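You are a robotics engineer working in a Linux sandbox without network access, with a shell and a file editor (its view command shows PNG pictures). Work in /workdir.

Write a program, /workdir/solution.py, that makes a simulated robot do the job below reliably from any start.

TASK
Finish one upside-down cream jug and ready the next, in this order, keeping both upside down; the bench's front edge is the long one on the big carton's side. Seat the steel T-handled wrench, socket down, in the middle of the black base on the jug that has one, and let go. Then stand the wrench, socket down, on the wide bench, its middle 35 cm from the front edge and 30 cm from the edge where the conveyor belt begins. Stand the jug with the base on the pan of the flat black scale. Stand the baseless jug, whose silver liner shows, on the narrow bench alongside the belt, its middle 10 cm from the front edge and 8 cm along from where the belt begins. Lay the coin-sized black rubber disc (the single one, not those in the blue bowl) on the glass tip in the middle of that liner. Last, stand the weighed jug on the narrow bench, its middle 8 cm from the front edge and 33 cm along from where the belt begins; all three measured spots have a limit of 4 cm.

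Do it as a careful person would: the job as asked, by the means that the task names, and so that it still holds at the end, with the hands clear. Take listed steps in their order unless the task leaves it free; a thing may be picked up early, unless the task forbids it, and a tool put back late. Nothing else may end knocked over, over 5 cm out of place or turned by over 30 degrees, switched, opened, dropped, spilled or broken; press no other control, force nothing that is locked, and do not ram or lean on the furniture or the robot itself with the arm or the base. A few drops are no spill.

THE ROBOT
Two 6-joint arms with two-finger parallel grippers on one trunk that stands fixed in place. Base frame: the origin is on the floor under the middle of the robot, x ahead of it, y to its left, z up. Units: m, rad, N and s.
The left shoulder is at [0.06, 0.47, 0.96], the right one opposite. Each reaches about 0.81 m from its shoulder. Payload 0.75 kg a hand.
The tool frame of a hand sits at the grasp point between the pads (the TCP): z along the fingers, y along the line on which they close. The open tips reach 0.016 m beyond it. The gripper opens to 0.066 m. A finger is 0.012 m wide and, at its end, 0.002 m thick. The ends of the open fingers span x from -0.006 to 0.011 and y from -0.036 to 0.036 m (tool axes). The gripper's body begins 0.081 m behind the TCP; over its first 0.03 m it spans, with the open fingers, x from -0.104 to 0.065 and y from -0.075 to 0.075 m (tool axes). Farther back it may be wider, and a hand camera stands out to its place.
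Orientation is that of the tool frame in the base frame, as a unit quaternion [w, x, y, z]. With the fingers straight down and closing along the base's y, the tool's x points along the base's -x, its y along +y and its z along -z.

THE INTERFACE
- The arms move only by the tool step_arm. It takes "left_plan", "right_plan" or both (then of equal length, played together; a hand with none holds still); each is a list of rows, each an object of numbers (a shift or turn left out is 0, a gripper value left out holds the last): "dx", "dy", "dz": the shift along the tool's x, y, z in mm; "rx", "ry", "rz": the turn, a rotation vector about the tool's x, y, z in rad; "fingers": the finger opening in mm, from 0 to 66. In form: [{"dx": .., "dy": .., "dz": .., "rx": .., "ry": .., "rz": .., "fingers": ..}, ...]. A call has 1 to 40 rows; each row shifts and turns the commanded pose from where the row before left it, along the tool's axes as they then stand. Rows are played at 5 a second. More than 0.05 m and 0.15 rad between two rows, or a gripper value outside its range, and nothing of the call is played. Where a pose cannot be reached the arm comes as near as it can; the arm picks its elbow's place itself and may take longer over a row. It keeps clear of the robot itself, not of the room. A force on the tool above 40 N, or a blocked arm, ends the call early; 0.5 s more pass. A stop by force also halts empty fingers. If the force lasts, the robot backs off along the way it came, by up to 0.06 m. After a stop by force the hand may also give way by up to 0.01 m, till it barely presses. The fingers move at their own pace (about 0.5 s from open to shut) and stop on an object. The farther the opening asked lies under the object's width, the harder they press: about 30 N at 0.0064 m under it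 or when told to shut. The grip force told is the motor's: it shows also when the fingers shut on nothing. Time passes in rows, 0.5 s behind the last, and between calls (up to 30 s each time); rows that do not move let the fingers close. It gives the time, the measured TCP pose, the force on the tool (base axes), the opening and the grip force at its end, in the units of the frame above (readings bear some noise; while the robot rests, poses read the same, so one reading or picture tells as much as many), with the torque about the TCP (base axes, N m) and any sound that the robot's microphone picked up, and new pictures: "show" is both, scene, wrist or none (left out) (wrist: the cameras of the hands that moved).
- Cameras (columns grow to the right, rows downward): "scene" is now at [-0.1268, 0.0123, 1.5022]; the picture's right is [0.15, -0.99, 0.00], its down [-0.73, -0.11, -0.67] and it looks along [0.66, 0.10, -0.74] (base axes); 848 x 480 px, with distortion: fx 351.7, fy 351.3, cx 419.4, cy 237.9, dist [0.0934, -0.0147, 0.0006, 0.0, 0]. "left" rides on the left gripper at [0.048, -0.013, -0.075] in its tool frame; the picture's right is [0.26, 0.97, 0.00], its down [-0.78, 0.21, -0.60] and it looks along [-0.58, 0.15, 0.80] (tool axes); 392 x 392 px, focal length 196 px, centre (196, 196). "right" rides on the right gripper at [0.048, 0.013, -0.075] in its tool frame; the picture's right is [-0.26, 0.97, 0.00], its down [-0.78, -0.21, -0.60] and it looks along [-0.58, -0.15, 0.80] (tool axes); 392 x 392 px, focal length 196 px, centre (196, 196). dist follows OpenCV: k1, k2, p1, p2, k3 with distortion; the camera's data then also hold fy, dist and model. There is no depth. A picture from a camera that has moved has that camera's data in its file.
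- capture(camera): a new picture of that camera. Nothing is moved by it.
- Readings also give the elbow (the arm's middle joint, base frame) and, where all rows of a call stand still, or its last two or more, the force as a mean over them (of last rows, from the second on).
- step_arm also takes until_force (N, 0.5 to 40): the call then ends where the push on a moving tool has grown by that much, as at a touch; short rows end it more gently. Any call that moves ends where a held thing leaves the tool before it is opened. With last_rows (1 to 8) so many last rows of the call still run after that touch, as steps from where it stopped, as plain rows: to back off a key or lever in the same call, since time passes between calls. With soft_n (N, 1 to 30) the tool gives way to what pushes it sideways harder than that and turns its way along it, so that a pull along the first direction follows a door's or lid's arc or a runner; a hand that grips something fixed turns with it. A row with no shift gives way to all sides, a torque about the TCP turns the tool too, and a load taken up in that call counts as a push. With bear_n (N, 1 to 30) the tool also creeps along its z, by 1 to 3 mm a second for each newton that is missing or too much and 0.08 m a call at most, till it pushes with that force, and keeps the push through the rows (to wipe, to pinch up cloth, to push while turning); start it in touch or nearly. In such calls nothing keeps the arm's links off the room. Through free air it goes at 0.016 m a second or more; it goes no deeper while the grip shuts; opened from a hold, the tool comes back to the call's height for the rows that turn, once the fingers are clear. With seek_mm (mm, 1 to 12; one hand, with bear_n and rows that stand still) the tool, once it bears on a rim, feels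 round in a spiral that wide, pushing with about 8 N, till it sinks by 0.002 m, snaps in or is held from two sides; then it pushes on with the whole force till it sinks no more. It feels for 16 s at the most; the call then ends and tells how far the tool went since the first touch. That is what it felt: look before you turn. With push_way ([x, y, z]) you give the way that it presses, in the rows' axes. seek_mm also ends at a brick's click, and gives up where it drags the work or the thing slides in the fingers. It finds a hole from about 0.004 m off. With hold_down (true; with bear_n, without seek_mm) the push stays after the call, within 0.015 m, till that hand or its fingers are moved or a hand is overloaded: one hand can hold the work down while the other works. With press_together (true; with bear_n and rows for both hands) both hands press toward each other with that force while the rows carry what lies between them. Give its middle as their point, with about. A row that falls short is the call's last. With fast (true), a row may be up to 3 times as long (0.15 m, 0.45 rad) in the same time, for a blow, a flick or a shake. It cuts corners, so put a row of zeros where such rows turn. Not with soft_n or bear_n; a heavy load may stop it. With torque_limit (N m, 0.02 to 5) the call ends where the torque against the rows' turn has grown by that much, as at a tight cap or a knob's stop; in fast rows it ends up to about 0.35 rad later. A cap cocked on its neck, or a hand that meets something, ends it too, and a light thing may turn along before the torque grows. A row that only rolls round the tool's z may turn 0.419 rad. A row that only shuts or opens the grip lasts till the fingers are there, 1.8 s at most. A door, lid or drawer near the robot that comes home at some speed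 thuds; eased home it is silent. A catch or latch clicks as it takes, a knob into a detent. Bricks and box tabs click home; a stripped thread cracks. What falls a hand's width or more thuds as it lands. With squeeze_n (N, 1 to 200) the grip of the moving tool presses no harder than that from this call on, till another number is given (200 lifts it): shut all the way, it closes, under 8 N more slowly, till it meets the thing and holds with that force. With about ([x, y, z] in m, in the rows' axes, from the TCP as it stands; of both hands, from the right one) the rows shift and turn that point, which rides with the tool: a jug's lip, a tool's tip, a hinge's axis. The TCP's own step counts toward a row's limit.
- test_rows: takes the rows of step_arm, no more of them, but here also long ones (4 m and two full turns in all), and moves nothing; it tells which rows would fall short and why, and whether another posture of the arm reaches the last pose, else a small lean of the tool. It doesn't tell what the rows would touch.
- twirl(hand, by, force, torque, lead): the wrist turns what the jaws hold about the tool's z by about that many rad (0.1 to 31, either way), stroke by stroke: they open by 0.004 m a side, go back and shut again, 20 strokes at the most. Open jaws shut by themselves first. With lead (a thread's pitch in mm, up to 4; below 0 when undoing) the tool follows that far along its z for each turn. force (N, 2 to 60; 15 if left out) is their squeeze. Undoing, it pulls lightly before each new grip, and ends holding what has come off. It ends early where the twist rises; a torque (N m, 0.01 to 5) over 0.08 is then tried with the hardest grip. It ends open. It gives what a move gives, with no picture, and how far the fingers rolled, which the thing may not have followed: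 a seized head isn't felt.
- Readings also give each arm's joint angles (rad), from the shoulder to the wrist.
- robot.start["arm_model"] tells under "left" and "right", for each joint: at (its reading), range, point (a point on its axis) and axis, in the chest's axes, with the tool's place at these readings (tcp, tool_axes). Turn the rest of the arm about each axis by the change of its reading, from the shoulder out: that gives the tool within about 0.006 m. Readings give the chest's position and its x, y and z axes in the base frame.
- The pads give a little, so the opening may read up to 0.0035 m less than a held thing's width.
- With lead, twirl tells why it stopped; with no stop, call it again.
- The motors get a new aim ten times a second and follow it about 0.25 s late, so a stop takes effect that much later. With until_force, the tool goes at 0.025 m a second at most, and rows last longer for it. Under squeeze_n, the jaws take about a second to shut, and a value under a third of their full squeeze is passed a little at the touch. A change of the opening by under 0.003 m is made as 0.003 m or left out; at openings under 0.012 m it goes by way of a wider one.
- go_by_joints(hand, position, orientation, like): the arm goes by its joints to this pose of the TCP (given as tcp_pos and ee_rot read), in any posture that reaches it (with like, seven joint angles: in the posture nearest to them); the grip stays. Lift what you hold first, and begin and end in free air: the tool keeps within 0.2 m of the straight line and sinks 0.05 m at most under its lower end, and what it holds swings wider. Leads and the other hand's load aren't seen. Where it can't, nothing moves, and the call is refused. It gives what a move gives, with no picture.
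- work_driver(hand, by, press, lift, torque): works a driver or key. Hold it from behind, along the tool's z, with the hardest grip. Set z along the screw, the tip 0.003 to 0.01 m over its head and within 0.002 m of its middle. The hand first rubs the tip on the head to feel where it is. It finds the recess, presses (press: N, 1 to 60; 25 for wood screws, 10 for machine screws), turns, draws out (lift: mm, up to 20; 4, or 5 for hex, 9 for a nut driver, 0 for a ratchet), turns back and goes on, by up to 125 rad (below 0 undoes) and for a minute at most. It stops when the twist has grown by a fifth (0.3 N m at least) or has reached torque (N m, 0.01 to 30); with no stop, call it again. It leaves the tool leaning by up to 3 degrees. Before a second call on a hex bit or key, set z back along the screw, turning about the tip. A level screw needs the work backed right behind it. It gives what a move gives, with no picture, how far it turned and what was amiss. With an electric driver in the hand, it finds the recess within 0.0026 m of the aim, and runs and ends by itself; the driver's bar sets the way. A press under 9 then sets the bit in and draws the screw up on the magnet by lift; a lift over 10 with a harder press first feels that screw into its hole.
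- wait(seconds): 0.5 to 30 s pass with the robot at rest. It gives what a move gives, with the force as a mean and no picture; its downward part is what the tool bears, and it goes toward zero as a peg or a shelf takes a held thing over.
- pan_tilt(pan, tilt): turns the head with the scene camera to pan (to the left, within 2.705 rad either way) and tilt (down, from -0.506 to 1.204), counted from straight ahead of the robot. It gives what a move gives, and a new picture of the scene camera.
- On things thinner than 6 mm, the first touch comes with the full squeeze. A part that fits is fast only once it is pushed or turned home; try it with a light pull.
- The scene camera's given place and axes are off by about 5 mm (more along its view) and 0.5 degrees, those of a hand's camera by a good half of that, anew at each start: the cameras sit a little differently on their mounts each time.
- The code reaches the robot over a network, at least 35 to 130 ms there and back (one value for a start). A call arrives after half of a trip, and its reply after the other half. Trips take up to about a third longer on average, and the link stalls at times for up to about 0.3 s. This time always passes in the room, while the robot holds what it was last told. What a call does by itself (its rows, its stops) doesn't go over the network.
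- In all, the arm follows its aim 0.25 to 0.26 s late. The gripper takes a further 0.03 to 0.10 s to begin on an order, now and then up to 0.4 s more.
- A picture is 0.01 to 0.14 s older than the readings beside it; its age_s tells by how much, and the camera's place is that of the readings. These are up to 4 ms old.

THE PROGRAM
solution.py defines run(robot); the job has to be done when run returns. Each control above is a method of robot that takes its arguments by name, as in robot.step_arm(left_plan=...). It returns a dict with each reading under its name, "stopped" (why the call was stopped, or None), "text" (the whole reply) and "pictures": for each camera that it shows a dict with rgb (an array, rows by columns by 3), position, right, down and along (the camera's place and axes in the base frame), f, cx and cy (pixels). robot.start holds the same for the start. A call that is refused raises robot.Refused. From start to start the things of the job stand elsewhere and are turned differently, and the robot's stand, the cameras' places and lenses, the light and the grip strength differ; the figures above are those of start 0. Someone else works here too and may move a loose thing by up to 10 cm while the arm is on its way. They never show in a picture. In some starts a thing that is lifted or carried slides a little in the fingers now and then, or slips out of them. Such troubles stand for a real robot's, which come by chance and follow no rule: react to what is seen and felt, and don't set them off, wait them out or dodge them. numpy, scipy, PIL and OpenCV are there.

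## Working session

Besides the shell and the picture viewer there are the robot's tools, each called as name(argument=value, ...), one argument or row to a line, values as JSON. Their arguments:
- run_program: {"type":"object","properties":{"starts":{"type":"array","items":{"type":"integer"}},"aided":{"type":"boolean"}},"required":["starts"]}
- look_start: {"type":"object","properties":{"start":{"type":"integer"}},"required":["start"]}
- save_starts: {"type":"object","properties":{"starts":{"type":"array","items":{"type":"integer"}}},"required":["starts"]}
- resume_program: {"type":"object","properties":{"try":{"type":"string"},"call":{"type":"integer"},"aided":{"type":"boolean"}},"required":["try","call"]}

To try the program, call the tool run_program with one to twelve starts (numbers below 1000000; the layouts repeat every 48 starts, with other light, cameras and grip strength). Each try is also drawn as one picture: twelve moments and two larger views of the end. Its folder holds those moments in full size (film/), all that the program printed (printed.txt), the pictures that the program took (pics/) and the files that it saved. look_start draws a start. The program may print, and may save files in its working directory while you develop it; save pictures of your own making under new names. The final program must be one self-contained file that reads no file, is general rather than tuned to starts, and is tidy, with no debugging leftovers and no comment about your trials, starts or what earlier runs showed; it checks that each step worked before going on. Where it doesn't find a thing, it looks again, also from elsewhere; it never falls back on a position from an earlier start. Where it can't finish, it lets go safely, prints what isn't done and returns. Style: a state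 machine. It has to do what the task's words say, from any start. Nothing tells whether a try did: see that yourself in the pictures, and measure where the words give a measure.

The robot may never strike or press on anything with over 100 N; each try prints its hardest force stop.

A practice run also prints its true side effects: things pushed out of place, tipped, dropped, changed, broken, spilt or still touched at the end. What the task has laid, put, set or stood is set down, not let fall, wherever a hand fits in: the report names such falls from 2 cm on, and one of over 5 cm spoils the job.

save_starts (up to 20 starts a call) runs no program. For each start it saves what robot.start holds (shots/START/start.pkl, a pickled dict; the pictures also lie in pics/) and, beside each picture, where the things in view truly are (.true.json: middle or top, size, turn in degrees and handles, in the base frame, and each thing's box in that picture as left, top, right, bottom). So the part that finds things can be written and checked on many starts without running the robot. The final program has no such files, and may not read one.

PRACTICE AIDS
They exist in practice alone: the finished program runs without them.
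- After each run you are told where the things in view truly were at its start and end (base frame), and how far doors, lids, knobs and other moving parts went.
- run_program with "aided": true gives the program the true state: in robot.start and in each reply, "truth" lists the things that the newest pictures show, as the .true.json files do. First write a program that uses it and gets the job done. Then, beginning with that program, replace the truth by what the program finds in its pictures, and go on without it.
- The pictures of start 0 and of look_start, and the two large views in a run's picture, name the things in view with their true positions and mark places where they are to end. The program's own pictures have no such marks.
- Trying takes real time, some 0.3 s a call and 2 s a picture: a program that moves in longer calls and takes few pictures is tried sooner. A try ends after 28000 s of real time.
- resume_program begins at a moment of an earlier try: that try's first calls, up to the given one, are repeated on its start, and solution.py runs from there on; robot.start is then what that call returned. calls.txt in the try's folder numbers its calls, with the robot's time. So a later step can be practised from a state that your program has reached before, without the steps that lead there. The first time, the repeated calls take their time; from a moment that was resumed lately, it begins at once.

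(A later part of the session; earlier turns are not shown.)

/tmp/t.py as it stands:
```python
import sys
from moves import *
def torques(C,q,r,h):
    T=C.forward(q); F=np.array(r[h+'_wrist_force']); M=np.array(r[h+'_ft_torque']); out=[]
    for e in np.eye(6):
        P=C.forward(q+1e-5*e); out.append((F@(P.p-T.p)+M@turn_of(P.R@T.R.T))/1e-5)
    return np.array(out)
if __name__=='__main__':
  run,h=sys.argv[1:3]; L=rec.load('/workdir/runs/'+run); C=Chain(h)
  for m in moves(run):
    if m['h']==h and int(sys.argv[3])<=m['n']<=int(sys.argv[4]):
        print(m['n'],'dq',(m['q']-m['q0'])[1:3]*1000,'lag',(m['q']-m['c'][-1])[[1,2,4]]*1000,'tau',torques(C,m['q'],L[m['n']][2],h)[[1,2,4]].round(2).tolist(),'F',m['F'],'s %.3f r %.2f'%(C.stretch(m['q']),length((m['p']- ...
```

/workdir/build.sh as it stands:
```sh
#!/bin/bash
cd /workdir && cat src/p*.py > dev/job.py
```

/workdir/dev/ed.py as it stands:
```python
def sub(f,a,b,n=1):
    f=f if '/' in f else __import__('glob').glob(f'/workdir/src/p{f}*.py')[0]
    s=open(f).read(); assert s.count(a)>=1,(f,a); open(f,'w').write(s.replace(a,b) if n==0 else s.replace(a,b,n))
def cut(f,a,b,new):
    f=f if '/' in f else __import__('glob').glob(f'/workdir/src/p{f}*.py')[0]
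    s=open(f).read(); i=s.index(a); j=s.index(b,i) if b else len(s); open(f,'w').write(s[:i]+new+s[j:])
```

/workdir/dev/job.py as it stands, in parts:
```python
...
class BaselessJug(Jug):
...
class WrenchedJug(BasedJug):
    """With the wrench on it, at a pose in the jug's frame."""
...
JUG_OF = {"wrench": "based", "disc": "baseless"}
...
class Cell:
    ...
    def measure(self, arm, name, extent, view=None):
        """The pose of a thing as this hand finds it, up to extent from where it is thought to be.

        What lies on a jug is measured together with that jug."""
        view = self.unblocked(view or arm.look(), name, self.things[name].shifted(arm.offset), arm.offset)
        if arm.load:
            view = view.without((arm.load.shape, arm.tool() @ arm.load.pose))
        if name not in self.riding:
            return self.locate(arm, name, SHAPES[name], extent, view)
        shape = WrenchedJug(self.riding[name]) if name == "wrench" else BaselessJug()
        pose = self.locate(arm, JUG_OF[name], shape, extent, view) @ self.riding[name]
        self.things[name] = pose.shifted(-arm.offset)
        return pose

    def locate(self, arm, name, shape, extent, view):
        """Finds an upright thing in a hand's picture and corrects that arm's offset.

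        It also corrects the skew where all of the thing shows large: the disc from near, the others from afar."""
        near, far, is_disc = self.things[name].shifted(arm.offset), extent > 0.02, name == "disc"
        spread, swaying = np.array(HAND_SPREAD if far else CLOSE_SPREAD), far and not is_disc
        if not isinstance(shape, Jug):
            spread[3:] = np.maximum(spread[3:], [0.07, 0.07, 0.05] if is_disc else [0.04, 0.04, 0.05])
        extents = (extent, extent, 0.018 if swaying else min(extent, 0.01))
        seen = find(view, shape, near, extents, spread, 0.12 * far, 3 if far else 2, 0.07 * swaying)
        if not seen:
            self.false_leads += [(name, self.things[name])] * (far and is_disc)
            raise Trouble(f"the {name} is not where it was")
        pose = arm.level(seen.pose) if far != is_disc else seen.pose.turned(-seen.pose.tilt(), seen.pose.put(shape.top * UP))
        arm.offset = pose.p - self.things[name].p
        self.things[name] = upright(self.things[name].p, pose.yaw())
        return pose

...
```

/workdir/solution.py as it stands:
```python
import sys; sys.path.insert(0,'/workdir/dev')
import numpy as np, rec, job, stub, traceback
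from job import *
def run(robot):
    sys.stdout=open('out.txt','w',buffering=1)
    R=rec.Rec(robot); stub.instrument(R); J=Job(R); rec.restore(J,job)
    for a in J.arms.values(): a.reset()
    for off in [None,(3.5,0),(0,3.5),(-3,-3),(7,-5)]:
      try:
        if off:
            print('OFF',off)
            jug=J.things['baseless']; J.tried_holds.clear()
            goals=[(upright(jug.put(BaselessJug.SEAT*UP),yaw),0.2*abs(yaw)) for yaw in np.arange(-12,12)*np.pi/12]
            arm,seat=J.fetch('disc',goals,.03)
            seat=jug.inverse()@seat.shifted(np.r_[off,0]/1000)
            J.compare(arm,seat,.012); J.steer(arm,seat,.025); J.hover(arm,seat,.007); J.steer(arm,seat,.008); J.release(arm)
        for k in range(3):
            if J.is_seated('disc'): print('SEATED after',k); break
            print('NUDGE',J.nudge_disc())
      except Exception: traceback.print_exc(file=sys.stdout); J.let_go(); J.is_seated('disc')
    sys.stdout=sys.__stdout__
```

```bash
cd /workdir; grep -v ' S \|check_load\|by_joints\|held H\|inch' runs/033_start0/out.txt | cut -c1-170 | head -120
```

```text
  #3 find H BaselessJug 0.76/134 [444.5 -32.8 724.5] yaw -169.5 tilt [0.6 0.2] d [ 0.1  0.4 -0.2]
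  #3 rest H Disc 0.79/57 [443.9 -34.5 953.4] yaw -35.8 tilt [ -1.4 -24. ] d [-2.2  1.1  5.7]
  #7 find H BaselessJug 0.81/139 [446.2 -32.9 724.6] yaw -174.0 tilt [0.8 0. ] d [ 0.9 -0.4  0.1]
  #7 rest H Disc 0.75/51 [444.9 -34.5 953. ] yaw -37.6 tilt [ -7.  -23.1] d [-2.1  3.1  5.7]
  #2-7 is_seated False true [-2.4  0.4  6. ] t24 dyaw 2.0 cpu 1.8
  #7-7 choose right z [0.23, 0.37, -0.9] p [457.4 -51.2 958.9] q [ 44.1  27.4  75.1   9.2  49.8 -18.3] dyaw 0 q [ 44.1  27.4  75.1   9.2  49.8 -18.3] cpu 0.0
  #9 find H BaselessJug 0.79/123 [450.6 -38.8 723.6] yaw -174.0 tilt [-0.  -0.5] d [ 2.4 -1.3 -0.6]
  #11 find H BaselessJug 0.68/134 [446.9 -39.8 724.2] yaw -174.0 tilt [-0.3  0.1] d [-0.4  0.2  0.7]
  #13 find H BaselessJug 0.65/128 [447.5 -39.7 724.5] yaw -174.0 tilt [-0.4 -0.1] d [-0.1  0.5  0.3]
  #18 find H BaselessJug 0.72/83 [446.4 -39.9 725.3] yaw -174.0 tilt [-0.5  0.3] d [0.3 0.2 0.8]
  #23 find H BaselessJug 0.65/74 [447.  -39.6 725.1] yaw -174.0 tilt [-0.6  0.3] d [ 0.7  0.7 -0.2]
  #12-23 straddle_disc [-1.1  0.9  0.4] cpu 0.4
NUDGE True
  #29 find H BaselessJug 0.70/126 [445.9 -39.8 724.7] yaw -174.0 tilt [-0.3  0.4] d [-0.8 -1.5 -0.4]
  #29 rest H Disc 0.96/69 [447.7 -37.9 948.1] yaw 163.1 tilt [ 0.9 -0.8] d [0.3 0.6 0.4]
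  #28-29 is_seated True true [ 0.6 -0.6  1. ] t0 dyaw 3.0 cpu 0.1
SEATED after 1
OFF (3.5, 0)
  #29-29 choose right z [0.24, 0.38, -0.89] p [455.5 -50.2 961.3] q [ 44.4  26.3  76.9   9.   47.5 -18.3] dyaw -13 q [47.  26.5 76.3 -1.4 48.2  2.6] cpu 0.0
  #31 find H BaselessJug 0.84/126 [447.9 -39.7 723.5] yaw -176.3 tilt [-0.1 -0.1] d [ 0.  -0.6 -1.2]
  #33 find H BaselessJug 0.73/142 [446.3 -39.4 724.1] yaw -176.3 tilt [-0.6 -0.1] d [-1.3  1.8  0.5]
  #35 find H BaselessJug 0.68/131 [446.  -38.7 724.4] yaw -176.3 tilt [-0.3  0.1] d [ 0.6 -0.5  0.3]
  #40 find H BaselessJug 0.71/80 [445.6 -38.6 725.2] yaw -176.3 tilt [-0.5  0.5] d [1.4 1.2 0.7]
  #34-40 straddle_disc [ 0.4 -0.5  0.8] cpu 0.2
  #29-41 take w 24.4 off [-7.4 14.4  5.1] skew [-0.2  3.2  0.2] held-nominal [-0.   0.   2.1] cpu 0.7
  #44 find H BaselessJug 0.77/133 [445.7 -38.4 725.7] yaw -176.3 tilt [0.  0.2] d [-1.4 -2.   0.5]
  #43-44 compare est [-3.2  0.1 34.4] [ 0.8  1.5 13.1] true [ 0.6 -1.6 34. ] t0 dyaw 3.0 cpu 0.2
  #47 find H BaselessJug 0.75/91 [442.3 -36.3 725.2] yaw -176.3 tilt [0.1 0.8] d [-0.7  1.6 -0.5]
  #46-47 compare est [ 0.7 -1.4 12.7] [ 0.  -0.3 -0.3] true [ 4.6 -1.6 12. ] t1 dyaw -11.0 cpu 0.1
  #53 find H BaselessJug 0.74/86 [442.  -36.3 725.5] yaw -176.3 tilt [0.1 0.8] d [-0.3 -0.   0.4]
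  #52-53 compare est [ 0.3  0.1 10.6] [-0.1 -0.3 -0.3] true [ 3.6 -0.6 10. ] t1 dyaw -11.0 cpu 0.1
  #59 find H BaselessJug 0.81/137 [442.2 -34.9 724.7] yaw -176.3 tilt [0.3 0.6] d [-0.8  0.6 -0.8]
  #59 rest H Disc 0.92/66 [449.7 -36.8 953.4] yaw 145.6 tilt [ 6.3 25.2] d [ 6.  -0.9  5.5]
  #63 find H BaselessJug 0.82/140 [442.5 -35.4 724.5] yaw -174.0 tilt [0.5 0.7] d [ 0.7 -1.5 -0.3]
  #63 rest H Disc 0.91/62 [450.3 -37.2 952.9] yaw 143.9 tilt [ 6.1 24. ] d [4.9 0.6 5.4]
  #58-63 is_seated False true [ 5.6 -1.6  5. ] t25 dyaw -9.0 cpu 2.0
  #63-63 choose right z [0.21, 0.38, -0.9] p [453.5 -49.9 958.9] q [ 43.9  27.3  75.4  11.1  50.2 -21.8] dyaw 0 q [ 43.9  27.3  75.4  11.1  50.2 -21.8] cpu 0.0
  #65 find H BaselessJug 0.84/134 [452.8 -45.7 725. ] yaw -171.7 tilt [-1.4 -1.1] d [ 1.8 -1.8  0.7]
  #67 find H BaselessJug 0.68/132 [445.4 -34.2 724.3] yaw -171.7 tilt [0.7 0.5] d [ 1.6 -0.1 -1.5]
  #69 find H BaselessJug 0.59/119 [446.3 -35.2 724.4] yaw -171.7 tilt [0.5 0.2] d [-0.3 -0.3  0.1]
  #74 find H BaselessJug 0.67/86 [446.3 -36.7 725.2] yaw -171.7 tilt [-0.   0.5] d [1.5 0.9 0.7]
  #68-74 straddle_disc [0.1 0.7 0.2] cpu 0.2
NUDGE True
  #80 find H BaselessJug 0.70/129 [446.2 -34.5 725.1] yaw -171.7 tilt [0.7 0.3] d [-1.1 -0.8 -0.1]
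  #80 rest H Disc 0.94/67 [447.1 -36.5 948.9] yaw -12.0 tilt [ 2.1 -0.7] d [-0.4  0.8  0.8]
  #79-80 is_seated True true [-0.4  0.4  1. ] t0 dyaw -8.0 cpu 0.1
SEATED after 1
OFF (0, 3.5)
  #80-80 choose right z [0.21, 0.42, -0.88] p [454.9 -50.1 961.6] q [ 43.6  26.5  76.6  12.1  48.3 -25.4] dyaw -3 q [ 44.5  27.4  74.6   8.2  50.8 -19.5] cpu 0.0
  #82 find H BaselessJug 0.85/133 [446.9 -37.7 725.5] yaw -171.7 tilt [ 0.1 -0. ] d [-0.8 -0.5  0.4]
  #84 find H BaselessJug 0.69/133 [445.  -35.4 724.5] yaw -171.7 tilt [0.6 0.6] d [ 0.9  0.1 -0.9]
  #86 find H BaselessJug 0.62/119 [446.4 -35.7 724.4] yaw -171.7 tilt [0.4 0.2] d [ 0.   0.4 -0.1]
  #91 find H BaselessJug 0.72/80 [447.  -36.8 725. ] yaw -171.7 tilt [-0.2  0.3] d [0.7 1.5 0.6]
  #85-91 straddle_disc [ 0.  -0.2  1.2] cpu 0.2
  #80-92 take w 22.9 off [-7.3 14.6  5. ] skew [-1.   2.5  0.6] held-nominal [-0.  -0.5  2.3] cpu 0.7
  #95 find H BaselessJug 0.85/139 [446.  -35.9 725.3] yaw -171.7 tilt [0.3 0.2] d [-1.1 -1.1  0.3]
  #94-95 compare est [-0.  -2.5 34.3] [ 0.1 -0.4  3.6] true [-0.4  1.4 33. ] t1 dyaw -8.0 cpu 0.2
  #98 find H BaselessJug 0.77/101 [445.8 -35.3 725.2] yaw -171.7 tilt [0.4 0.3] d [ 0.   0.3 -0.1]
  #97-98 compare est [-0.9  0.9 14.9] [0.  0.2 0.1] true [-1.4  5.4 14. ] t1 dyaw -11.0 cpu 0.1
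  #114 find H BaselessJug 0.75/92 [445.9 -35.7 725.1] yaw -171.7 tilt [0.3 0.1] d [-0.7 -0.3 -0. ]
  #113-114 compare est [ 0.6 -0.  12.2] [ 0.2 -0.1  0.2] true [ 0.6  4.4 11. ] t1 dyaw -11.0 cpu 0.1
  #120 find H BaselessJug 0.80/139 [444.  -33.4 725.4] yaw -171.7 tilt [0.9 0.6] d [ 0.3 -0.2  0.2]
  #120 rest H Disc 0.80/57 [449.1 -31.5 953.9] yaw -17.0 tilt [-22.8  14.1] d [2.9 6.6 5.4]
  #124 find H BaselessJug 0.84/141 [440.9 -29.9 725.4] yaw -173.8 tilt [1.4 1. ] d [-1.4  0.9 -0. ]
  #124 rest H Disc 0.78/54 [448.2 -29.6 952.8] yaw -18.7 tilt [-22.1  14.7] d [2.1 9.1 5. ]
  #119-124 is_seated False true [2.6 5.4 5. ] t26 dyaw -15.0 cpu 1.6
  #124-124 choose left z [0.37, -0.42, -0.83] p [452.7 -50.1 958.7] q [53.5 40.4 54.7 -2.3 50.5  6.7] dyaw 0 q [53.5 40.4 54.7 -2.3 50.5  6.7] cpu 0.0
  #127 find H BaselessJug 0.81/126 [448.2 -35.5 718.8] yaw 179.3 tilt [0.3 0.1] d [-2.4  4.  -3. ]
  #129 find H BaselessJug 0.67/128 [452.2 -38.7 720.4] yaw 179.3 tilt [-0.3 -0.2] d [ 2.5 -0.1  1.2]
  #131 find H BaselessJug 0.65/134 [452.1 -37.  720.7] yaw 179.3 tilt [-0.  -0.1] d [0.  0.4 0.3]
  #136 find H BaselessJug 0.59/68 [453.1 -35.8 721.6] yaw 179.3 tilt [0.5 0.3] d [ 3.1 -1.1  0.9]
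  #141 find H BaselessJug 0.65/75 [452.8 -36.4 721.6] yaw 179.3 tilt [0.3 0.5] d [ 0.4  0.2 -0. ]
  #130-141 straddle_disc [-1.6  0.8 -0.6] cpu 0.3
NUDGE True
  #147 find H BaselessJug 0.69/125 [451.6 -38.5 720.5] yaw 179.3 tilt [-0.3  0.1] d [-3.   0.8 -1.1]
  #147 rest H Disc 0.91/69 [447.8 -29.9 948.8] yaw 47.8 tilt [-22.2 -14.9] d [-4.6  7.9  5.1]
  #151 find H BaselessJug 0.83/144 [447.3 -37.9 724.4] yaw -174.0 tilt [ 0. -0.] d [ 0.4  0.3 -0.1]
  #151 rest H Disc 0.79/54 [443.  -29.7 952. ] yaw 46.7 tilt [-20.6 -14.8] d [-4.6  9.1  4.4]
  #146-151 is_seated False true [-5.4  8.4  4. ] t25 dyaw -25.0 cpu 1.6
  #151-151 choose right z [0.28, 0.34, -0.9] p [456.9 -52.  958.9] q [45.5 26.8 76.   3.9 48.7 -6.8] dyaw 0 q [45.5 26.8 76.   3.9 48.7 -6.8] cpu 0.0
  #153 find H BaselessJug 0.79/121 [450.3 -38.4 723.9] yaw 179.2 tilt [-0.1 -0.7] d [ 0.3 -0.1 -0.5]
  #155 find H BaselessJug 0.72/141 [444.3 -35.5 724. ] yaw 179.2 tilt [0.1 0.3] d [-0.6  1.9  0.3]
  #157 find H BaselessJug 0.65/134 [443.9 -36.1 724.4] yaw 179.2 tilt [0.  0.4] d [ 0.2 -0.1  0.4]
  #162 find H BaselessJug 0.61/77 [443.6 -36.7 724.8] yaw 179.2 tilt [-0.3  0.8] d [1.3 0.6 0.4]
  #156-162 straddle_disc [0.7 0.3 0.7] cpu 0.2
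NUDGE True
  #168 find H BaselessJug 0.72/136 [444.  -35.9 724.3] yaw 179.2 tilt [0.1 0.3] d [-1.5 -0.8 -0.5]
  #168 rest H Disc 0.72/51 [450.6 -28.1 951.8] yaw 121.3 tilt [-22.2  15.3] d [5.7 9.1 4.3]
  #172 find H BaselessJug 0.80/137 [442.3 -36.8 724.7] yaw -174.0 tilt [0.2 1. ] d [ 1.  -1.8  0.3]
  #172 rest H Disc 0.74/50 [449.7 -29.4 953.1] yaw 123.9 tilt [-23.2  14.4] d [2.2 9.2 5.2]
  #167-172 is_seated False true [4.6 8.4 4. ] t25 dyaw -23.0 cpu 5.3
  #172-172 choose left z [0.39, -0.41, -0.83] p [453.  -49.9 958.7] q [53.9 40.7 54.  -4.  51.2  9.6] dyaw 0 q [53.9 40.7 54.  -4.  51.2  9.6] cpu 0.0
  #175 find H BaselessJug 0.81/127 [448.4 -34.9 718.8] yaw -167.0 tilt [0.3 0.1] d [-3.3  0.4 -1.7]
  #177 find H BaselessJug 0.69/134 [450.8 -34.4 718.5] yaw -167.0 tilt [0.4 0.2] d [ 2.2  0.7 -0.8]
  #179 find H BaselessJug 0.64/131 [451.4 -34.5 718.7] yaw -167.0 tilt [0.3 0.2] d [0.8 0.4 0.2]
  #184 find H BaselessJug 0.57/68 [453.  -33.6 719.9] yaw -167.0 tilt [0.7 0.8] d [ 4.1 -0.7  1.1]
  #189 find H BaselessJug 0.57/66 [453.9 -33.4 719.5] yaw -167.0 tilt [0.5 0.8] d [ 0.7  0.9 -0.4]
  #178-189 straddle_disc [-2.5  0.5  0.5] cpu 0.4
NUDGE True
OFF (-3, -3)
  #194-194 choose right z [0.28, 0.33, -0.9] p [455.1 -51.6 958.9] q [45.6 26.8 76.1  3.9 48.9 -6.2] dyaw -5 q [46.7 27.  75.4 -0.1 49.2  2. ] cpu 0.1
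  #197 find H BaselessJug 0.82/128 [453.6 -39.7 724.3] yaw -173.8 tilt [-0.4 -0.8] d [ 2.3  0.1 -0.4]
  #199 find H BaselessJug 0.72/135 [447.8 -33.7 724. ] yaw -173.8 tilt [0.4 0. ] d [-0.9  1.7 -0.4]
  #201 find H BaselessJug 0.68/129 [447.3 -34.3 724.3] yaw -173.8 tilt [0.3 0.1] d [-0.1 -0.2  0.3]
  #206 find H BaselessJug 0.60/72 [446.2 -35.2 725. ] yaw -173.8 tilt [0.1 0.7] d [ 1.5 -0.1  0.7]
  #211 find H BaselessJug 0.68/76 [446.7 -35.8 725. ] yaw -173.8 tilt [-0.   0.3] d [-1.4 -0.2  0. ]
  #200-211 straddle_disc [-2.6 -0.7 -0.2] cpu 0.4
  #194-212 take w 23.3 off [-7.9 14.3  5. ] skew [-0.   2.8 -0.1] held-nominal [-2.2  0.6 -0.1] cpu 0.9
  #215 find H BaselessJug 0.85/154 [447.  -34.5 725.2] yaw -173.8 tilt [0.3 0.1] d [-0.3 -0.3  0.2]
  #214-215 compare est [ 4.3  2.1 36. ] [-0.2 -0.1  5.1] true [ 0.3 -0.9 35. ] t0 dyaw -26.0 cpu 0.2
  #218 find H BaselessJug 0.69/98 [445.7 -34.6 724.4] yaw -173.8 tilt [-0.   0.5] d [ 0.4  1.5 -0.8]
  #217-218 compare est [-0.3 -0.9  9.8] [ 0.2  0.2 -0. ] true [-3.7 -2.9  9. ] t0 dyaw -31.0 cpu 0.1
  #224 find H BaselessJug 0.76/134 [446.6 -31.7 723.8] yaw -173.8 tilt [0.6 0.1] d [-1.1  0.2 -0.6]
  #224 rest H Disc 0.86/60 [444.2 -36.2 953.1] yaw 55.4 tilt [ 14.2 -23.1] d [-3.4 -2.4  6.1]
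  #228 find H BaselessJug 0.82/139 [448.  -36.  724.9] yaw -177.4 tilt [0.1 0.2] d [-0.7 -1.7  1.1]
  #228 rest H Disc 0.81/55 [445.3 -38.2 954.1] yaw 57.7 tilt [ 15.1 -22.4] d [-4.3 -2.3  6. ]
  #223-228 is_seated False true [-4.7 -2.9  5. ] t25 dyaw -33.0 cpu 1.7
  #228-228 choose left z [0.31, -0.47, -0.83] p [458.6 -47.1 958.7] q [51.3 41.3 52.8  4.3 52.3 -5.5] dyaw 0 q [51.3 41.3 52.8  4.3 52.3 -5.5] cpu 0.0
  #231 find H BaselessJug 0.79/120 [453.4 -42.4 721.3] yaw 175.6 tilt [-1.  -0.4] d [-8.  -2.2  1.8]
  #233 find H BaselessJug 0.63/119 [454.1 -37.1 721. ] yaw 175.6 tilt [-0.1 -0.1] d [ 2.6 -0.4  1.2]
```

```bash
cd /workdir; grep -v ' S \|check_load\|by_joints\|held H\|inch\|find H\|compare' runs/033_start0/out.txt | cut -c1-170 | awk '/228-228/{f=1} f'
```

```text
  #228-228 choose left z [0.31, -0.47, -0.83] p [458.6 -47.1 958.7] q [51.3 41.3 52.8  4.3 52.3 -5.5] dyaw 0 q [51.3 41.3 52.8  4.3 52.3 -5.5] cpu 0.0
  #234-245 straddle_disc [-1.   1.4 -0.2] cpu 0.3
NUDGE True
  #251 rest H Disc 0.92/67 [454.5 -36.9 945. ] yaw -153.1 tilt [-1.2 -0.5] d [ 1.  -0.4  0.5]
  #250-251 is_seated True true [0.3 0.1 1. ] t0 dyaw -40.0 cpu 0.1
SEATED after 1
OFF (7, -5)
  #251-251 choose right z [0.33, 0.27, -0.9] p [459.3 -50.2 961.3] q [47.7 27.7 74.  -4.8 50.5  7.7] dyaw 3 q [46.7 27.2 75.  -0.9 49.3  2.3] cpu 0.0
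  #257-268 straddle_disc [-0.1  0.8  1.1] cpu 0.3
  #251-269 take w 23.7 off [-8.1 15.8  4.8] skew [ 0.6  2.8 -0.4] held-nominal [0.5 0.1 2.2] cpu 0.7
  #288 rest H Disc 0.94/66 [455.3 -41.  952.4] yaw -154.9 tilt [16.8 17.8] d [ 8.1 -5.8  4.3]
  #292 rest H Disc 0.92/60 [456.8 -42.4 952. ] yaw -153.3 tilt [16.9 16.9] d [ 8.  -5.5  4.3]
  #287-292 is_seated False true [ 7.3 -6.9  4. ] t24 dyaw -36.0 cpu 1.5
  #292-292 choose right z [0.31, 0.31, -0.9] p [457.1 -48.2 958.9] q [46.9 27.3 75.2 -0.6 48.9  2.4] dyaw 0 q [46.9 27.3 75.2 -0.6 48.9  2.4] cpu 0.0
  #297-303 straddle_disc [-1.2  1.2  0.7] cpu 0.2
NUDGE True
  #309 rest H Disc 0.99/70 [448.1 -35.1 947.9] yaw -45.0 tilt [ 0.5 -1.3] d [-0.2  0.7  0.4]
  #308-309 is_seated True true [-0.6 -0.3  1. ] t0 dyaw -31.0 cpu 0.1
SEATED after 1
```

```bash
cd /workdir; PYTHONPATH=dev python3 - <<'E'
from ed import *
sub('6','> 0.95]','> 0.99]')
sub('5','''        shape = WrenchedJug(self.riding[name]) if name == "wrench" else BaselessJug()
        pose = self.locate(arm, JUG_OF[name], shape, extent, view) @ self.riding[name]
''','''        shape, swing = (WrenchedJug(self.riding[name]), 0.12) if name == "wrench" else (BaselessJug(), 0.0)
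        pose = self.locate(arm, JUG_OF[name], shape, extent, view, swing) @ self.riding[name]
''')
sub('5','def locate(self, arm, name, shape, extent, view):','def locate(self, arm, name, shape, extent, view, swing=0.12):')
sub('5','spread, 0.12 * far, 3 if','spread, swing * far, 3 if')
E
./build.sh; cp dev/stub.py solution.py
```

```text
(no output)
```

run_program(
  starts=[10,12,6,1],
  aided=true,
)

```text
start 10: the program ran to its end; ended at 524 s after 274 calls; force stops 0; side effects: none; picture: runs/034_start10/film.png
truly, at the start (base frame, m): socket wrench middle [0.338, -0.338, 0.756], turned -136.0 degrees; jug base middle [0.328, -0.172, 0.96], turned 78.0 degrees; end bench top [0.68, 0.75, 0.72], turned -90.0 degrees; based vacuum jug middle [0.333, -0.148, 0.841], turned 78.0 degrees; kitchen scale pan top [0.5, -0.232, 0.738], turned 0.0 degrees; baseless vacuum jug middle [0.449, 0.103, 0.841], turned -4.0 degrees; rubber tip guard middle [0.33, -0.26, 0.724], turned -90.0 degrees; glass tip of the liner top [0.424, 0.105, 0.943], turned -124.0 degrees; jug base middle [0.409, -0.5, 0.896], turned -52.0 degrees; jug base middle [0.41, -0.5, 0.878], turned 80.0 degrees; jug base middle [0.41, -0.5, 0.86], turned -171.0 degrees; jug base middle [0.409, -0.5, 0.842], turned 35.0 degrees; jug base middle [0.411, -0.5, 0.824], turned 156.0 degrees; jug lid middle [0.329, -0.169, 0.729], turned to 0.0 degrees (shut 0.0, open 70.0); jug base middle [0.41, -0.5, 0.806], turned 62.0 degrees; jug base middle [0.41, -0.5, 0.788], turned -36.0 degrees
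truly, at the end (base frame, m): socket wrench middle [0.607, 0.304, 0.756], turned -146.0 degrees; jug base middle [0.331, -0.345, 0.96], turned 62.0 degrees; end bench top [0.68, 0.75, 0.72], turned -90.0 degrees; based vacuum jug middle [0.343, -0.324, 0.841], turned 62.0 degrees; kitchen scale pan top [0.5, -0.232, 0.738], turned 0.0 degrees; baseless vacuum jug middle [0.368, -0.086, 0.841], turned -3.0 degrees; rubber tip guard middle [0.34, -0.085, 0.953], turned -14.0 degrees; glass tip of the liner top [0.343, -0.084, 0.943], turned -123.0 degrees; jug base middle [0.409, -0.5, 0.896], turned -52.0 degrees; jug base middle [0.41, -0.5, 0.878], turned 80.0 degrees; jug base middle [0.41, -0.5, 0.86], turned -171.0 degrees; jug base middle [0.409, -0.5, 0.842], turned 35.0 degrees; jug base middle [0.411, -0.5, 0.824], turned 156.0 degrees; jug base middle [0.41, -0.5, 0.806], turned 62.0 degrees; jug base middle [0.41, -0.5, 0.788], turned -36.0 degrees; jug base middle [0.326, -0.622, 0.77], turned 108.0 degrees
truly, parts that move: jug lid turns from 0 (shut) to 70 (open) degrees: 0 at the start, 0 to 0 on the way, 0 at the end; kitchen scale tare button slides from 0 (shut) to 2 (open) mm: -0 at the start, -0 to -0 on the way, -0 at the end; mains switch turns from 0 (shut) to 90 (open) degrees: 90 at the start, 90 to 90 on the way, 90 at the end; start button slides from 0 (shut) to 4 (open) mm: -0 at the start, -0 to -0 on the way, -0 at the end; stop button slides from 0 (shut) to 4 (open) mm: -0 at the start, -0 to -0 on the way, -0 at the end; speed dial turns from -110 (shut) to 110 (open) degrees: 0 at the start, 0 to 0 on the way, 0 at the end; jug lid turns from 0 (shut) to 70 (open) degrees: 0 at the start, 0 to 0 on the way, 0 at the end; jug lid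 turns from 0 (shut) to 70 (open) degrees: 0 at the start, 0 to 0 on the way, 0 at the end
Trouble while laying the disc on the glass tip: the right arm has no free way.
The job is done.
calls 274 clock 524.0

start 12: the program ran to its end; ended at 503 s after 259 calls; force stops 4, the hardest at 40 N; side effects: none; picture: runs/034_start12/film.png
truly, at the start (base frame, m): socket wrench middle [0.438, -0.338, 0.756], turned -136.0 degrees; jug base middle [0.428, -0.172, 0.96], turned 78.0 degrees; end bench top [0.78, 0.75, 0.72], turned -90.0 degrees; based vacuum jug middle [0.433, -0.148, 0.841], turned 78.0 degrees; baseless vacuum jug middle [0.492, 0.097, 0.841], turned -4.0 degrees; rubber tip guard middle [0.43, -0.26, 0.724], turned -90.0 degrees; glass tip of the liner top [0.467, 0.099, 0.943], turned -124.0 degrees; jug lid middle [0.429, -0.169, 0.729], turned to 0.0 degrees (shut 0.0, open 70.0); jug base middle [0.509, -0.5, 0.896], turned -52.0 degrees
truly, at the end (base frame, m): socket wrench middle [0.705, 0.299, 0.756], turned -104.0 degrees; jug base middle [0.424, -0.334, 0.96], turned 61.0 degrees; end bench top [0.78, 0.75, 0.72], turned -90.0 degrees; based vacuum jug middle [0.436, -0.312, 0.841], turned 61.0 degrees; kitchen scale pan top [0.6, -0.232, 0.738], turned 0.0 degrees; baseless vacuum jug middle [0.458, -0.092, 0.841], turned -4.0 degrees; rubber tip guard middle [0.432, -0.09, 0.947], turned -92.0 degrees; glass tip of the liner top [0.433, -0.09, 0.943], turned -124.0 degrees; jug base middle [0.509, -0.5, 0.896], turned -52.0 degrees; jug base middle [0.511, -0.5, 0.878], turned 80.0 degrees; jug base middle [0.511, -0.5, 0.86], turned -171.0 degrees; jug base middle [0.51, -0.5, 0.842], turned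 35.0 degrees; jug base middle [0.511, -0.5, 0.824], turned 156.0 degrees; jug base middle [0.51, -0.5, 0.806], turned 62.0 degrees; jug base middle [0.426, -0.621, 0.77], turned 108.0 degrees; jug base middle [0.51, -0.5, 0.788], turned -36.0 degrees
truly, parts that move: jug lid turns from 0 (shut) to 70 (open) degrees: 0 at the start, 0 to 0 on the way, 0 at the end; kitchen scale tare button slides from 0 (shut) to 2 (open) mm: -0 at the start, -0 to -0 on the way, -0 at the end; jug lid turns from 0 (shut) to 70 (open) degrees: 0 at the start, 0 to 0 on the way, 0 at the end; jug lid turns from 0 (shut) to 70 (open) degrees: 0 at the start, 0 to 0 on the way, 0 at the end; stop button slides from 0 (shut) to 4 (open) mm: -0 at the start, -0 to -0 on the way, -0 at the end; start button slides from 0 (shut) to 4 (open) mm: -0 at the start, -0 to -0 on the way, -0 at the end; speed dial turns from -110 (shut) to 110 (open) degrees: 0 at the start, 0 to 0 on the way, 0 at the end; mains switch turns from 0 (shut) to 90 (open) degrees: 90 at the start, 90 to 90 on the way, 90 at the end
Trouble with the wrench: the left arm was stopped: stopped in row 3 (left hand): the force on the tool passed its limit at 40 N (the readings are from after the stop); the commanded pose is now the measured one.
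The job is done.
calls 259 clock 503.2

start 6: the program ran to its end; ended at 460 s after 254 calls; force stops 0; side effects: none; picture: runs/034_start6/film.png
truly, at the start (base frame, m): socket wrench middle [0.388, -0.338, 0.756], turned -136.0 degrees; jug base middle [0.378, -0.172, 0.96], turned 78.0 degrees; based vacuum jug middle [0.383, -0.148, 0.841], turned 78.0 degrees; baseless vacuum jug middle [0.438, 0.067, 0.841], turned 0.0 degrees; rubber tip guard middle [0.38, -0.26, 0.724], turned -90.0 degrees; glass tip of the liner top [0.413, 0.067, 0.943], turned -120.0 degrees; jug lid middle [0.379, -0.169, 0.729], turned to 0.0 degrees (shut 0.0, open 70.0); jug base middle [0.459, -0.5, 0.896], turned -52.0 degrees; jug base middle [0.461, -0.5, 0.878], turned 80.0 degrees; jug base middle [0.461, -0.5, 0.86], turned -171.0 degrees
truly, at the end (base frame, m): socket wrench middle [0.64, 0.289, 0.756], turned -110.0 degrees; jug base middle [0.38, -0.343, 0.96], turned 62.0 degrees; end bench top [0.73, 0.75, 0.72], turned -90.0 degrees; based vacuum jug middle [0.392, -0.321, 0.841], turned 62.0 degrees; kitchen scale pan top [0.55, -0.232, 0.738], turned 0.0 degrees; baseless vacuum jug middle [0.416, -0.085, 0.841], turned -9.0 degrees; rubber tip guard middle [0.391, -0.082, 0.948], turned -87.0 degrees; glass tip of the liner top [0.391, -0.082, 0.943], turned -129.0 degrees; jug base middle [0.459, -0.5, 0.896], turned -52.0 degrees; jug base middle [0.461, -0.5, 0.878], turned 80.0 degrees; jug base middle [0.461, -0.5, 0.86], turned -171.0 degrees; jug base middle [0.46, -0.5, 0.842], turned 35.0 degrees; jug base middle [0.461, -0.5, 0.824], turned 156.0 degrees; jug base middle [0.46, -0.5, 0.806], turned 62.0 degrees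; jug base middle [0.376, -0.621, 0.77], turned 108.0 degrees; jug base middle [0.46, -0.5, 0.788], turned -36.0 degrees
truly, parts that move: jug lid turns from 0 (shut) to 70 (open) degrees: 0 at the start, 0 to 0 on the way, 0 at the end; kitchen scale tare button slides from 0 (shut) to 2 (open) mm: -0 at the start, -0 to -0 on the way, -0 at the end; emergency stop knob slides from 0 (shut) to 8 (open) mm: 0 at the start, 0 to 0 on the way, 0 at the end; speed dial turns from -110 (shut) to 110 (open) degrees: 0 at the start, 0 to 0 on the way, 0 at the end; stop button slides from 0 (shut) to 4 (open) mm: -0 at the start, -0 to -0 on the way, -0 at the end; start button slides from 0 (shut) to 4 (open) mm: -0 at the start, -0 to -0 on the way, -0 at the end; jug lid turns from 0 (shut) to 70 (open) degrees: 0 at the start, 0 to 0 on the way, 0 at the end; jug lid turns from 0 (shut) to 70 (open) degrees: 0 at the start, 0 to 0 on the way, 0 at the end
The job is done.
calls 254 clock 460.0

start 1: the program ran to its end; ended at 485 s after 289 calls; force stops 0; side effects: none; picture: runs/034_start1/film.png
truly, at the start (base frame, m): socket wrench middle [0.388, -0.238, 0.756], turned -136.0 degrees; jug base middle [0.378, -0.072, 0.96], turned 78.0 degrees; end bench top [0.73, 0.85, 0.72], turned -90.0 degrees; based vacuum jug middle [0.383, -0.048, 0.841], turned 78.0 degrees; baseless vacuum jug middle [0.474, 0.179, 0.841], turned 9.0 degrees; rubber tip guard middle [0.38, -0.16, 0.724], turned -90.0 degrees; glass tip of the liner top [0.449, 0.175, 0.943], turned -110.0 degrees; jug lid middle [0.379, -0.069, 0.729], turned to 0.0 degrees (shut 0.0, open 70.0); jug base middle [0.459, -0.4, 0.896], turned -52.0 degrees; jug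 base middle [0.461, -0.4, 0.878], turned 80.0 degrees; jug base middle [0.461, -0.4, 0.86], turned -171.0 degrees
truly, at the end (base frame, m): socket wrench middle [0.659, 0.408, 0.756], turned -108.0 degrees; jug base middle [0.374, -0.24, 0.96], turned 75.0 degrees; end bench top [0.73, 0.85, 0.72], turned -90.0 degrees; based vacuum jug middle [0.381, -0.216, 0.841], turned 75.0 degrees; kitchen scale pan top [0.55, -0.132, 0.738], turned 0.0 degrees; baseless vacuum jug middle [0.404, 0.004, 0.841], turned 10.0 degrees; rubber tip guard middle [0.379, -0.001, 0.948], turned -129.0 degrees; glass tip of the liner top [0.379, -0.001, 0.943], turned -110.0 degrees; jug base middle [0.459, -0.4, 0.896], turned -52.0 degrees; jug base middle [0.461, -0.4, 0.878], turned 80.0 degrees; jug base middle [0.461, -0.4, 0.86], turned -171.0 degrees; jug base middle [0.46, -0.4, 0.842], turned 35.0 degrees; jug base middle [0.376, -0.521, 0.77], turned 108.0 degrees; jug base middle [0.384, -0.82, 0.914], turned 148.0 degrees; jug base middle [0.461, -0.4, 0.824], turned 156.0 degrees; jug base middle [0.384, -0.82, 0.896], turned 165.0 degrees
truly, parts that move: jug lid turns from 0 (shut) to 70 (open) degrees: 0 at the start, 0 to 0 on the way, 0 at the end; kitchen scale tare button slides from 0 (shut) to 2 (open) mm: -0 at the start, -0 to -0 on the way, -0 at the end; start button slides from 0 (shut) to 4 (open) mm: -0 at the start, -0 to -0 on the way, -0 at the end
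The job is done.
calls 289 clock 485.1
```

```bash
cd /workdir; awk '/lay_disc/{f=1} f' runs/034_start10/out.txt | grep -v ' S \|check_load\|by_joints' | cut -c1-250 | head -70; ./py /tmp/t.py 034_start12 left 72 100 | cut -c1-150; grep -n 'STOP\|choose left' runs/034_start12/out.txt | cut -c1-170
```

```text
#161 lay_disc t=337.9 socket w [607. 304. 756.] y-146 t0 z0.72; based va [ 508. -201.  859.] y71 t0 z0.738; baseless [368. -86. 841.] y-3 t0 z0.72; rubber t [ 330. -260.  724.] y-90 t0 z0.72
  #161-161 is_seated False true [ -13.  -175.3 -223. ] t0 dyaw -42.0 cpu 0.0
  #162-162 choose right z [-0.0, 0.3, -0.96] p [ 327.1 -255.   737.6] q [  30.9   25.9  130.8   48.4   18.4 -105.1] dyaw -0 q [ 50.8  15.7  90.   10.6  59.9 -43.6] cpu 0.1
  #164 find H Disc 1.00/43 [ 325.4 -265.4  720.2] yaw 0.3 tilt [-0.6  0.1] d [-6.4 -7.7 -0.6]
  #166 find H Disc 1.00/72 [ 325.6 -261.1  720.5] yaw 0.3 tilt [-0.3  0.1] d [0.2 4.3 0.2]
  #168 find H Disc 0.99/80 [ 326.9 -260.2  720.4] yaw 0.3 tilt [ 0.2 -0. ] d [ 1.2  0.5 -0.1]
  #173 find H Disc 1.00/92 [ 328.1 -259.7  720.3] yaw 0.3 tilt [0.1 0.5] d [ 1.2  0.8 -0.1]
  #167-173 straddle_disc [ 0.9  0.6 -0.2] cpu 0.1
  #162-174 take w 24.2 off [ 1.2 -1.8  0.4] skew [-1.5  0.   0.4] held-nominal [0.3 0.9 1.3] cpu 0.3
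  #176 held H Disc 0.89/64 [ 325.7 -261.1  748.2] yaw 1.1 tilt [-0.2  2.2] d [ 0.1 -0.7 -0. ]
Trouble while laying the disc on the glass tip: the right arm has no free way.
#176 let_go t=361.2 
  #178 held H Disc 0.89/64 [ 327.8 -260.6  759.2] yaw 0.2 tilt [-0.2  0.3] d [0. 0. 0.]
  #180 held H Disc 0.89/63 [ 326.9 -259.7  741.3] yaw 1.0 tilt [-0.3  0.8] d [0.1 0.  0.3]
  #181-186 touch_down True lag [-0.5 -0.4  4.3] F [-5.1, -9.8, 22.9] cpu 0.0
#193 lay_disc t=383.6 socket w [607. 304. 756.] y-146 t0 z0.72; based va [ 508. -201.  859.] y71 t0 z0.738; baseless [368. -86. 841.] y-3 t0 z0.72; rubber t [ 328. -261.  724.] y-89 t0 z0.72
  #193-193 is_seated False true [ -15.  -176.3 -223. ] t0 dyaw -41.0 cpu 0.0
  #195-195 choose right z [0.1, -0.17, -0.98] p [ 327.8 -262.8  737.3] q [ 44.1  29.5 120.2 -18.6  36.  118.7] dyaw 74 q [57.7 20.5 81.9 -9.4 70.4 45.1] cpu 0.1
  #197 find H Disc 1.00/43 [ 331.6 -258.5  724.3] yaw 0.7 tilt [-0.4  0.2] d [5.  2.1 3.9]
  #199 find H Disc 1.00/71 [ 331.6 -260.6  721.7] yaw 0.7 tilt [-1.2 -1.4] d [-0.1 -2.1 -2.5]
  #201 find H Disc 1.00/81 [ 328.9 -259.3  721.2] yaw 0.7 tilt [-0.2  0.2] d [-0.8 -0.4 -0.3]
  #206 find H Disc 1.00/92 [ 328.3 -260.   721.5] yaw 0.7 tilt [0.7 0. ] d [-0.8 -1.   0.4]
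  #200-206 straddle_disc [0.3 1.2 0.2] cpu 0.1
  #195-207 take w 24.6 off [ 2.8 -1.4  1.5] skew [-1.   1.2  0.2] held-nominal [ 0.1 -0.3  1.5] cpu 0.3
  #209 held H Disc 0.96/69 [ 329.3 -261.4  750. ] yaw 0.6 tilt [-0.2 -0.1] d [ 0.2 -0.7 -0.5]
  #211 held H Disc 0.96/68 [ 298.8 -123.7 1112.3] yaw 76.2 tilt [ 6.8 -4.8] d [-0.   0.2 -0.6]
  #211 find H BaselessJug 0.80/94 [343.6 -92.6 721. ] yaw -10.0 tilt [-1.8 -0.5] d [ 0.9 -1.  -0.6]
  #210-211 compare est [-41.3 -43.3 167.5] [-1.4 -9.5  7.9] true [-47.  -39.3 169. ] t10 dyaw 42.0 cpu 0.6
  #213 held H Disc 0.63/50 [340.8 -79.6 984.6] yaw 68.2 tilt [-7.5  5.9] d [-0.3 -0.4 -3.3]
  #213 find H BaselessJug 0.99/174 [342.  -79.5 721.8] yaw -10.0 tilt [0.9 0.1] d [ 2.7 -3.3 -0.1]
  #212-213 compare est [-1.8  3.6 39.8] [2.7 9.1 0.1] true [-4.   5.7 42. ] t3 dyaw 36.0 cpu 0.7
  #216 held H Disc 0.65/51 [341.7 -84.1 959.2] yaw 68.0 tilt [ 0.3 -0. ] d [-0.3  0.   0.1]
  #216 find H BaselessJug 0.92/129 [343.5 -81.4 721.8] yaw -10.0 tilt [ 0.5 -0.3] d [-0.2 -0.4 -0.1]
  #215-216 compare est [-0.7 -0.6 14.4] [ 0.1 -0.3  0. ] true [-3.  -0.3 16. ] t11 dyaw 35.0 cpu 0.7
  #216-230 inch [  0.7   0.6 -12.4] lead [ 1.5 24.1  2.9  1.5  2.6 -0.1] cpu 0.1
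  #231 held H Disc 0.68/49 [343.9 -83.4 949.9] yaw 68.5 tilt [  8.5 -12.4] d [ 0.8 -0.2  3.3]
  #231 find H BaselessJug 0.77/88 [342.7 -82.6 721.5] yaw -10.0 tilt [0.1 0. ] d [ 0.4  0.4 -0.3]
  #230-231 compare est [ 1.2 -0.2  5.4] [ -8.3 -12.5  -0.4] true [-2.   0.7  7. ] t14 dyaw 34.0 cpu 0.7
#235 lay_disc t=450.6 socket w [607. 304. 756.] y-146 t0 z0.72; based va [ 508. -201.  859.] y71 t0 z0.738; baseless [368. -86. 841.] y-3 t0 z0.72; rubber t [340. -85. 953.] y-14 t23 z0.941
  #236 find H BaselessJug 0.96/171 [343.7 -79.3 721.5] yaw -10.0 tilt [ 0.6 -0.4] d [-0.7  1.4  0. ]
  #236 rest H Disc 0.85/62 [341.5 -82.4 950.7] yaw 71.2 tilt [ 13.5 -20.9] d [-1.2 -1.   6. ]
  #240 find H BaselessJug 0.97/160 [336.4 -88.6 721.7] yaw -12.7 tilt [-0.3  1. ] d [-1.3 -5.6  0.2]
  #240 rest H Disc 0.69/48 [340.  -86.8 949.1] yaw 71.2 tilt [ 3.5 -2.3] d [-2.3 -0.2  4.7]
  #235-240 is_seated True true [-3.  -0.3  6. ] t23 dyaw 34.0 cpu 2.1
#240 stand_weighed t=463.2 socket w [607. 304. 756.] y-146 t0 z0.72; based va [ 508. -201.  859.] y71 t0 z0.738; baseless [368. -86. 841.] y-3 t0 z0.72; rubber t [340. -85. 953.] y-14 t23 z0.941
  #242-242 choose right z [0.23, 0.19, -0.96] p [ 463.1 -183.8 1001.5] q [35.7 15.3 82.7 -1.  64.3 -4. ] dyaw 0 q [ 35.5 -23.1 129.7  -1.   55.7  -4.2] cpu 0.0
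  #244 find H BasedJug 0.92/195 [ 496.  -230.2  736.5] yaw 75.3 tilt [-1.2 -0.1] d [-3.4 -0.8 -3. ]
  #246 find H BasedJug 0.81/228 [ 498.4 -218.9  737.8] yaw 75.1 tilt [0.4 0.6] d [5.3 1.2 0.2]
  #242-251 take w 23.7 off [ 6.3 -0.3 -0.2] skew [-2.9 -0.3  1.2] held-nominal [0.5 0.1 1.1] cpu 0.4
  #253 held H BasedJug 0.72/114 [ 488.7 -225.   757.2] yaw 72.4 tilt [-0.6  2.2] d [-1.2 -1.9 -0.1]
  #256 held H BasedJug 0.74/110 [ 326.8 -346.1  758. ] yaw 67.0 tilt [-0.7  0.5] d [-0.8 -0.7 -0.9]
  #258 held H BasedJug 0.73/109 [ 333.4 -343.7  741.8] yaw 67.3 tilt [ 0.3 -0.4] d [-0.  0. -0.]
  #259-267 touch_down True lag [1.5 2.4 6.9] F [3.3, 5.9, 21.6] cpu 0.1
#271 stand_weighed t=518.1 socket w [607. 304. 756.] y-146 t0 z0.72; based va [ 343. -324.  841.] y62 t0 z0.72; baseless [368. -86. 841.] y-3 t0 z0.72; rubber t [340. -85. 953.] y-14 t23 z0.941
#273 look_over t=522.5 socket w [607. 304. 756.] y-146 t0 z0.72; based va [ 343. -324.  841.] y62 t0 z0.72; baseless [368. -86. 841.] y-3 t0 z0.72; rubber t [340. -85. 953.] y-14 t23 z0.941
The job is done.
calls 274 clock 524.0
72 dq [0. 0.] lag [54.8 21.3  3. ] tau [4.46, -0.87, -1.7] F [ 16.3 -22.   -3. ] s 0.580 r 0.74 g 26.6
73 dq [ -1. -37.] lag [80.  33.1 -3.6] tau [10.91, 5.8, 1.47] F [  4.4  -7.7 -14.2] s 0.583 r 0.74 g 27.3
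74 dq [0. 0.] lag [55.  21.5 10.1] tau [6.93, 4.54, 1.63] F [-0.4  0.4 -9.7] s 0.583 r 0.74 g 26.9
79 dq [ -6. 261.] lag [-2.3 -4.1 15.2] tau [-1.89, -1.76, -0.55] F [ 4.3 -0.1  3.2] s 0.562 r 0.74 g 27.2
81 dq [ 37. 159.] lag [16.5  1.6 17.2] tau [-1.12, -1.35, -0.12] F [ 4.2 -1.1  1.4] s 0.493 r 0.67 g 26.7
82 dq [0. 1.] lag [16.5  2.6 17.2] tau [-0.44, -0.7, 0.04] F [ 2.8 -0.4  0.5] s 0.493 r 0.67 g 26.5
83 dq [52. -3.] lag [15.6 18.5 15.9] tau [-0.27, 3.33, 0.5] F [-17.3   0.9   5. ] s 0.494 r 0.67 g 27.3
84 dq [ 0. -2.] lag [15.6 16.5 15.9] tau [0.23, 3.6, 0.61] F [-17.2   0.6   4.2] s 0.494 r 0.67 g 27.1
85 dq [20. -2.] lag [16.8 14.7  8.8] tau [-1.2, 0.88, 0.15] F [-7.3  1.4  4.2] s 0.494 r 0.67 g 26.7
86 dq [ 7. -7.] lag [15.2 16.7 15.8] tau [-0.69, 2.75, 0.25] F [-16.    2.2   5.3] s 0.496 r 0.67 g 27.7
87 dq [ 7. -1.] lag [14.8 18.8 16. ] tau [-0.52, 2.77, 0.51] F [-14.9   2.6   5.3] s 0.496 r 0.67 g 27.3
88 dq [5. 0.] lag [12.3 22.  13.1] tau [-0.95, 2.16, 0.26] F [-13.3   1.    5.5] s 0.496 r 0.67 g 26.6
89 dq [ 9. -6.] lag [13.7 19.4 15.1] tau [-0.95, 2.84, 0.33] F [-16.8   2.1   6.5] s 0.497 r 0.67 g 27.0
90 dq [ 5. -3.] lag [11.2 19.8 12. ] tau [-1.3, 2.59, 0.2] F [-16.6   2.1   7. ] s 0.497 r 0.67 g 26.7
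91 dq [ 3. -4.] lag [ 6.5 19.4 12.9] tau [-2.32, 2.18, -0.09] F [-17.6   2.2   8.8] s 0.498 r 0.67 g 26.8
92 dq [0. 0.] lag [31.5  5.9  4.6] tau [1.48, 0.17, 0.62] F [ 4.3  0.  -2.9] s 0.498 r 0.67 g 26.9
93 dq [0. 0.] lag [31.5  5.9  2.6] tau [1.58, -0.13, 0.67] F [ 6.4 -0.3 -3.5] s 0.498 r 0.67 g 0.2
94 dq [-63. 110.] lag [49.7 -2.3  4.1] tau [4.95, -0.55, 1.4] F [ 17.4  -3.2 -11.6] s 0.478 r 0.65 g 0.0
95 dq [-104.  199.] lag [47.4 -2.8  8.3] tau [5.19, -0.26, 1.56] F [ 14.8  -3.5 -11.7] s 0.439 r 0.62 g 0.0
96 dq [-185.    4.] lag [47.7  2.4 -6.6] tau [4.29, 0.36, 0.47] F [ 9.2 -0.5 -9. ] s 0.438 r 0.61 g 0.0
98 dq [-805.  -12.] lag [18.4 14.2 -7.4] tau [1.99, 2.05, -0.57] F [ 2.5 -1.7 -8.5] s 0.441 r 0.22 g 0.1
56:  #55-55 choose left z [0.52, -0.77, -0.36] p [ 481.  -143.2 1029.3] q [55.4 46.5 47.7  1.8 17.1 88.1] dyaw 45 q [  9.4  56.2  80.9  -3.2 -25.9  92.4] cpu 0.1
64:  #75 STOP stretch 0.585 the left arm was stopped: stopped in row 16 (left hand): the force on the tool passed its limit at 40 N (the readings are from after the stop)
65:  #76 STOP stretch 0.586 the left arm was stopped: stopped in row 5 (left hand): the force on the tool passed its limit at 40 N (the readings are from after the stop);
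66:  #77 STOP stretch 0.588 the left arm was stopped: stopped in row 5 (left hand): the force on the tool passed its limit at 40 N (the readings are from after the stop);
67:  #78 STOP stretch 0.587 the left arm was stopped: stopped in row 3 (left hand): the force on the tool passed its limit at 40 N (the readings are from after the stop);
118:  #134-134 choose left z [0.19, -0.53, -0.83] p [402.8  85.3 947.6] q [ 43.6  15.3  98.2  20.8  36.9 -36.1] dyaw -11 q [ 57.   37.   62.5  14.9  49.7 -27.3] cpu 0.1
```

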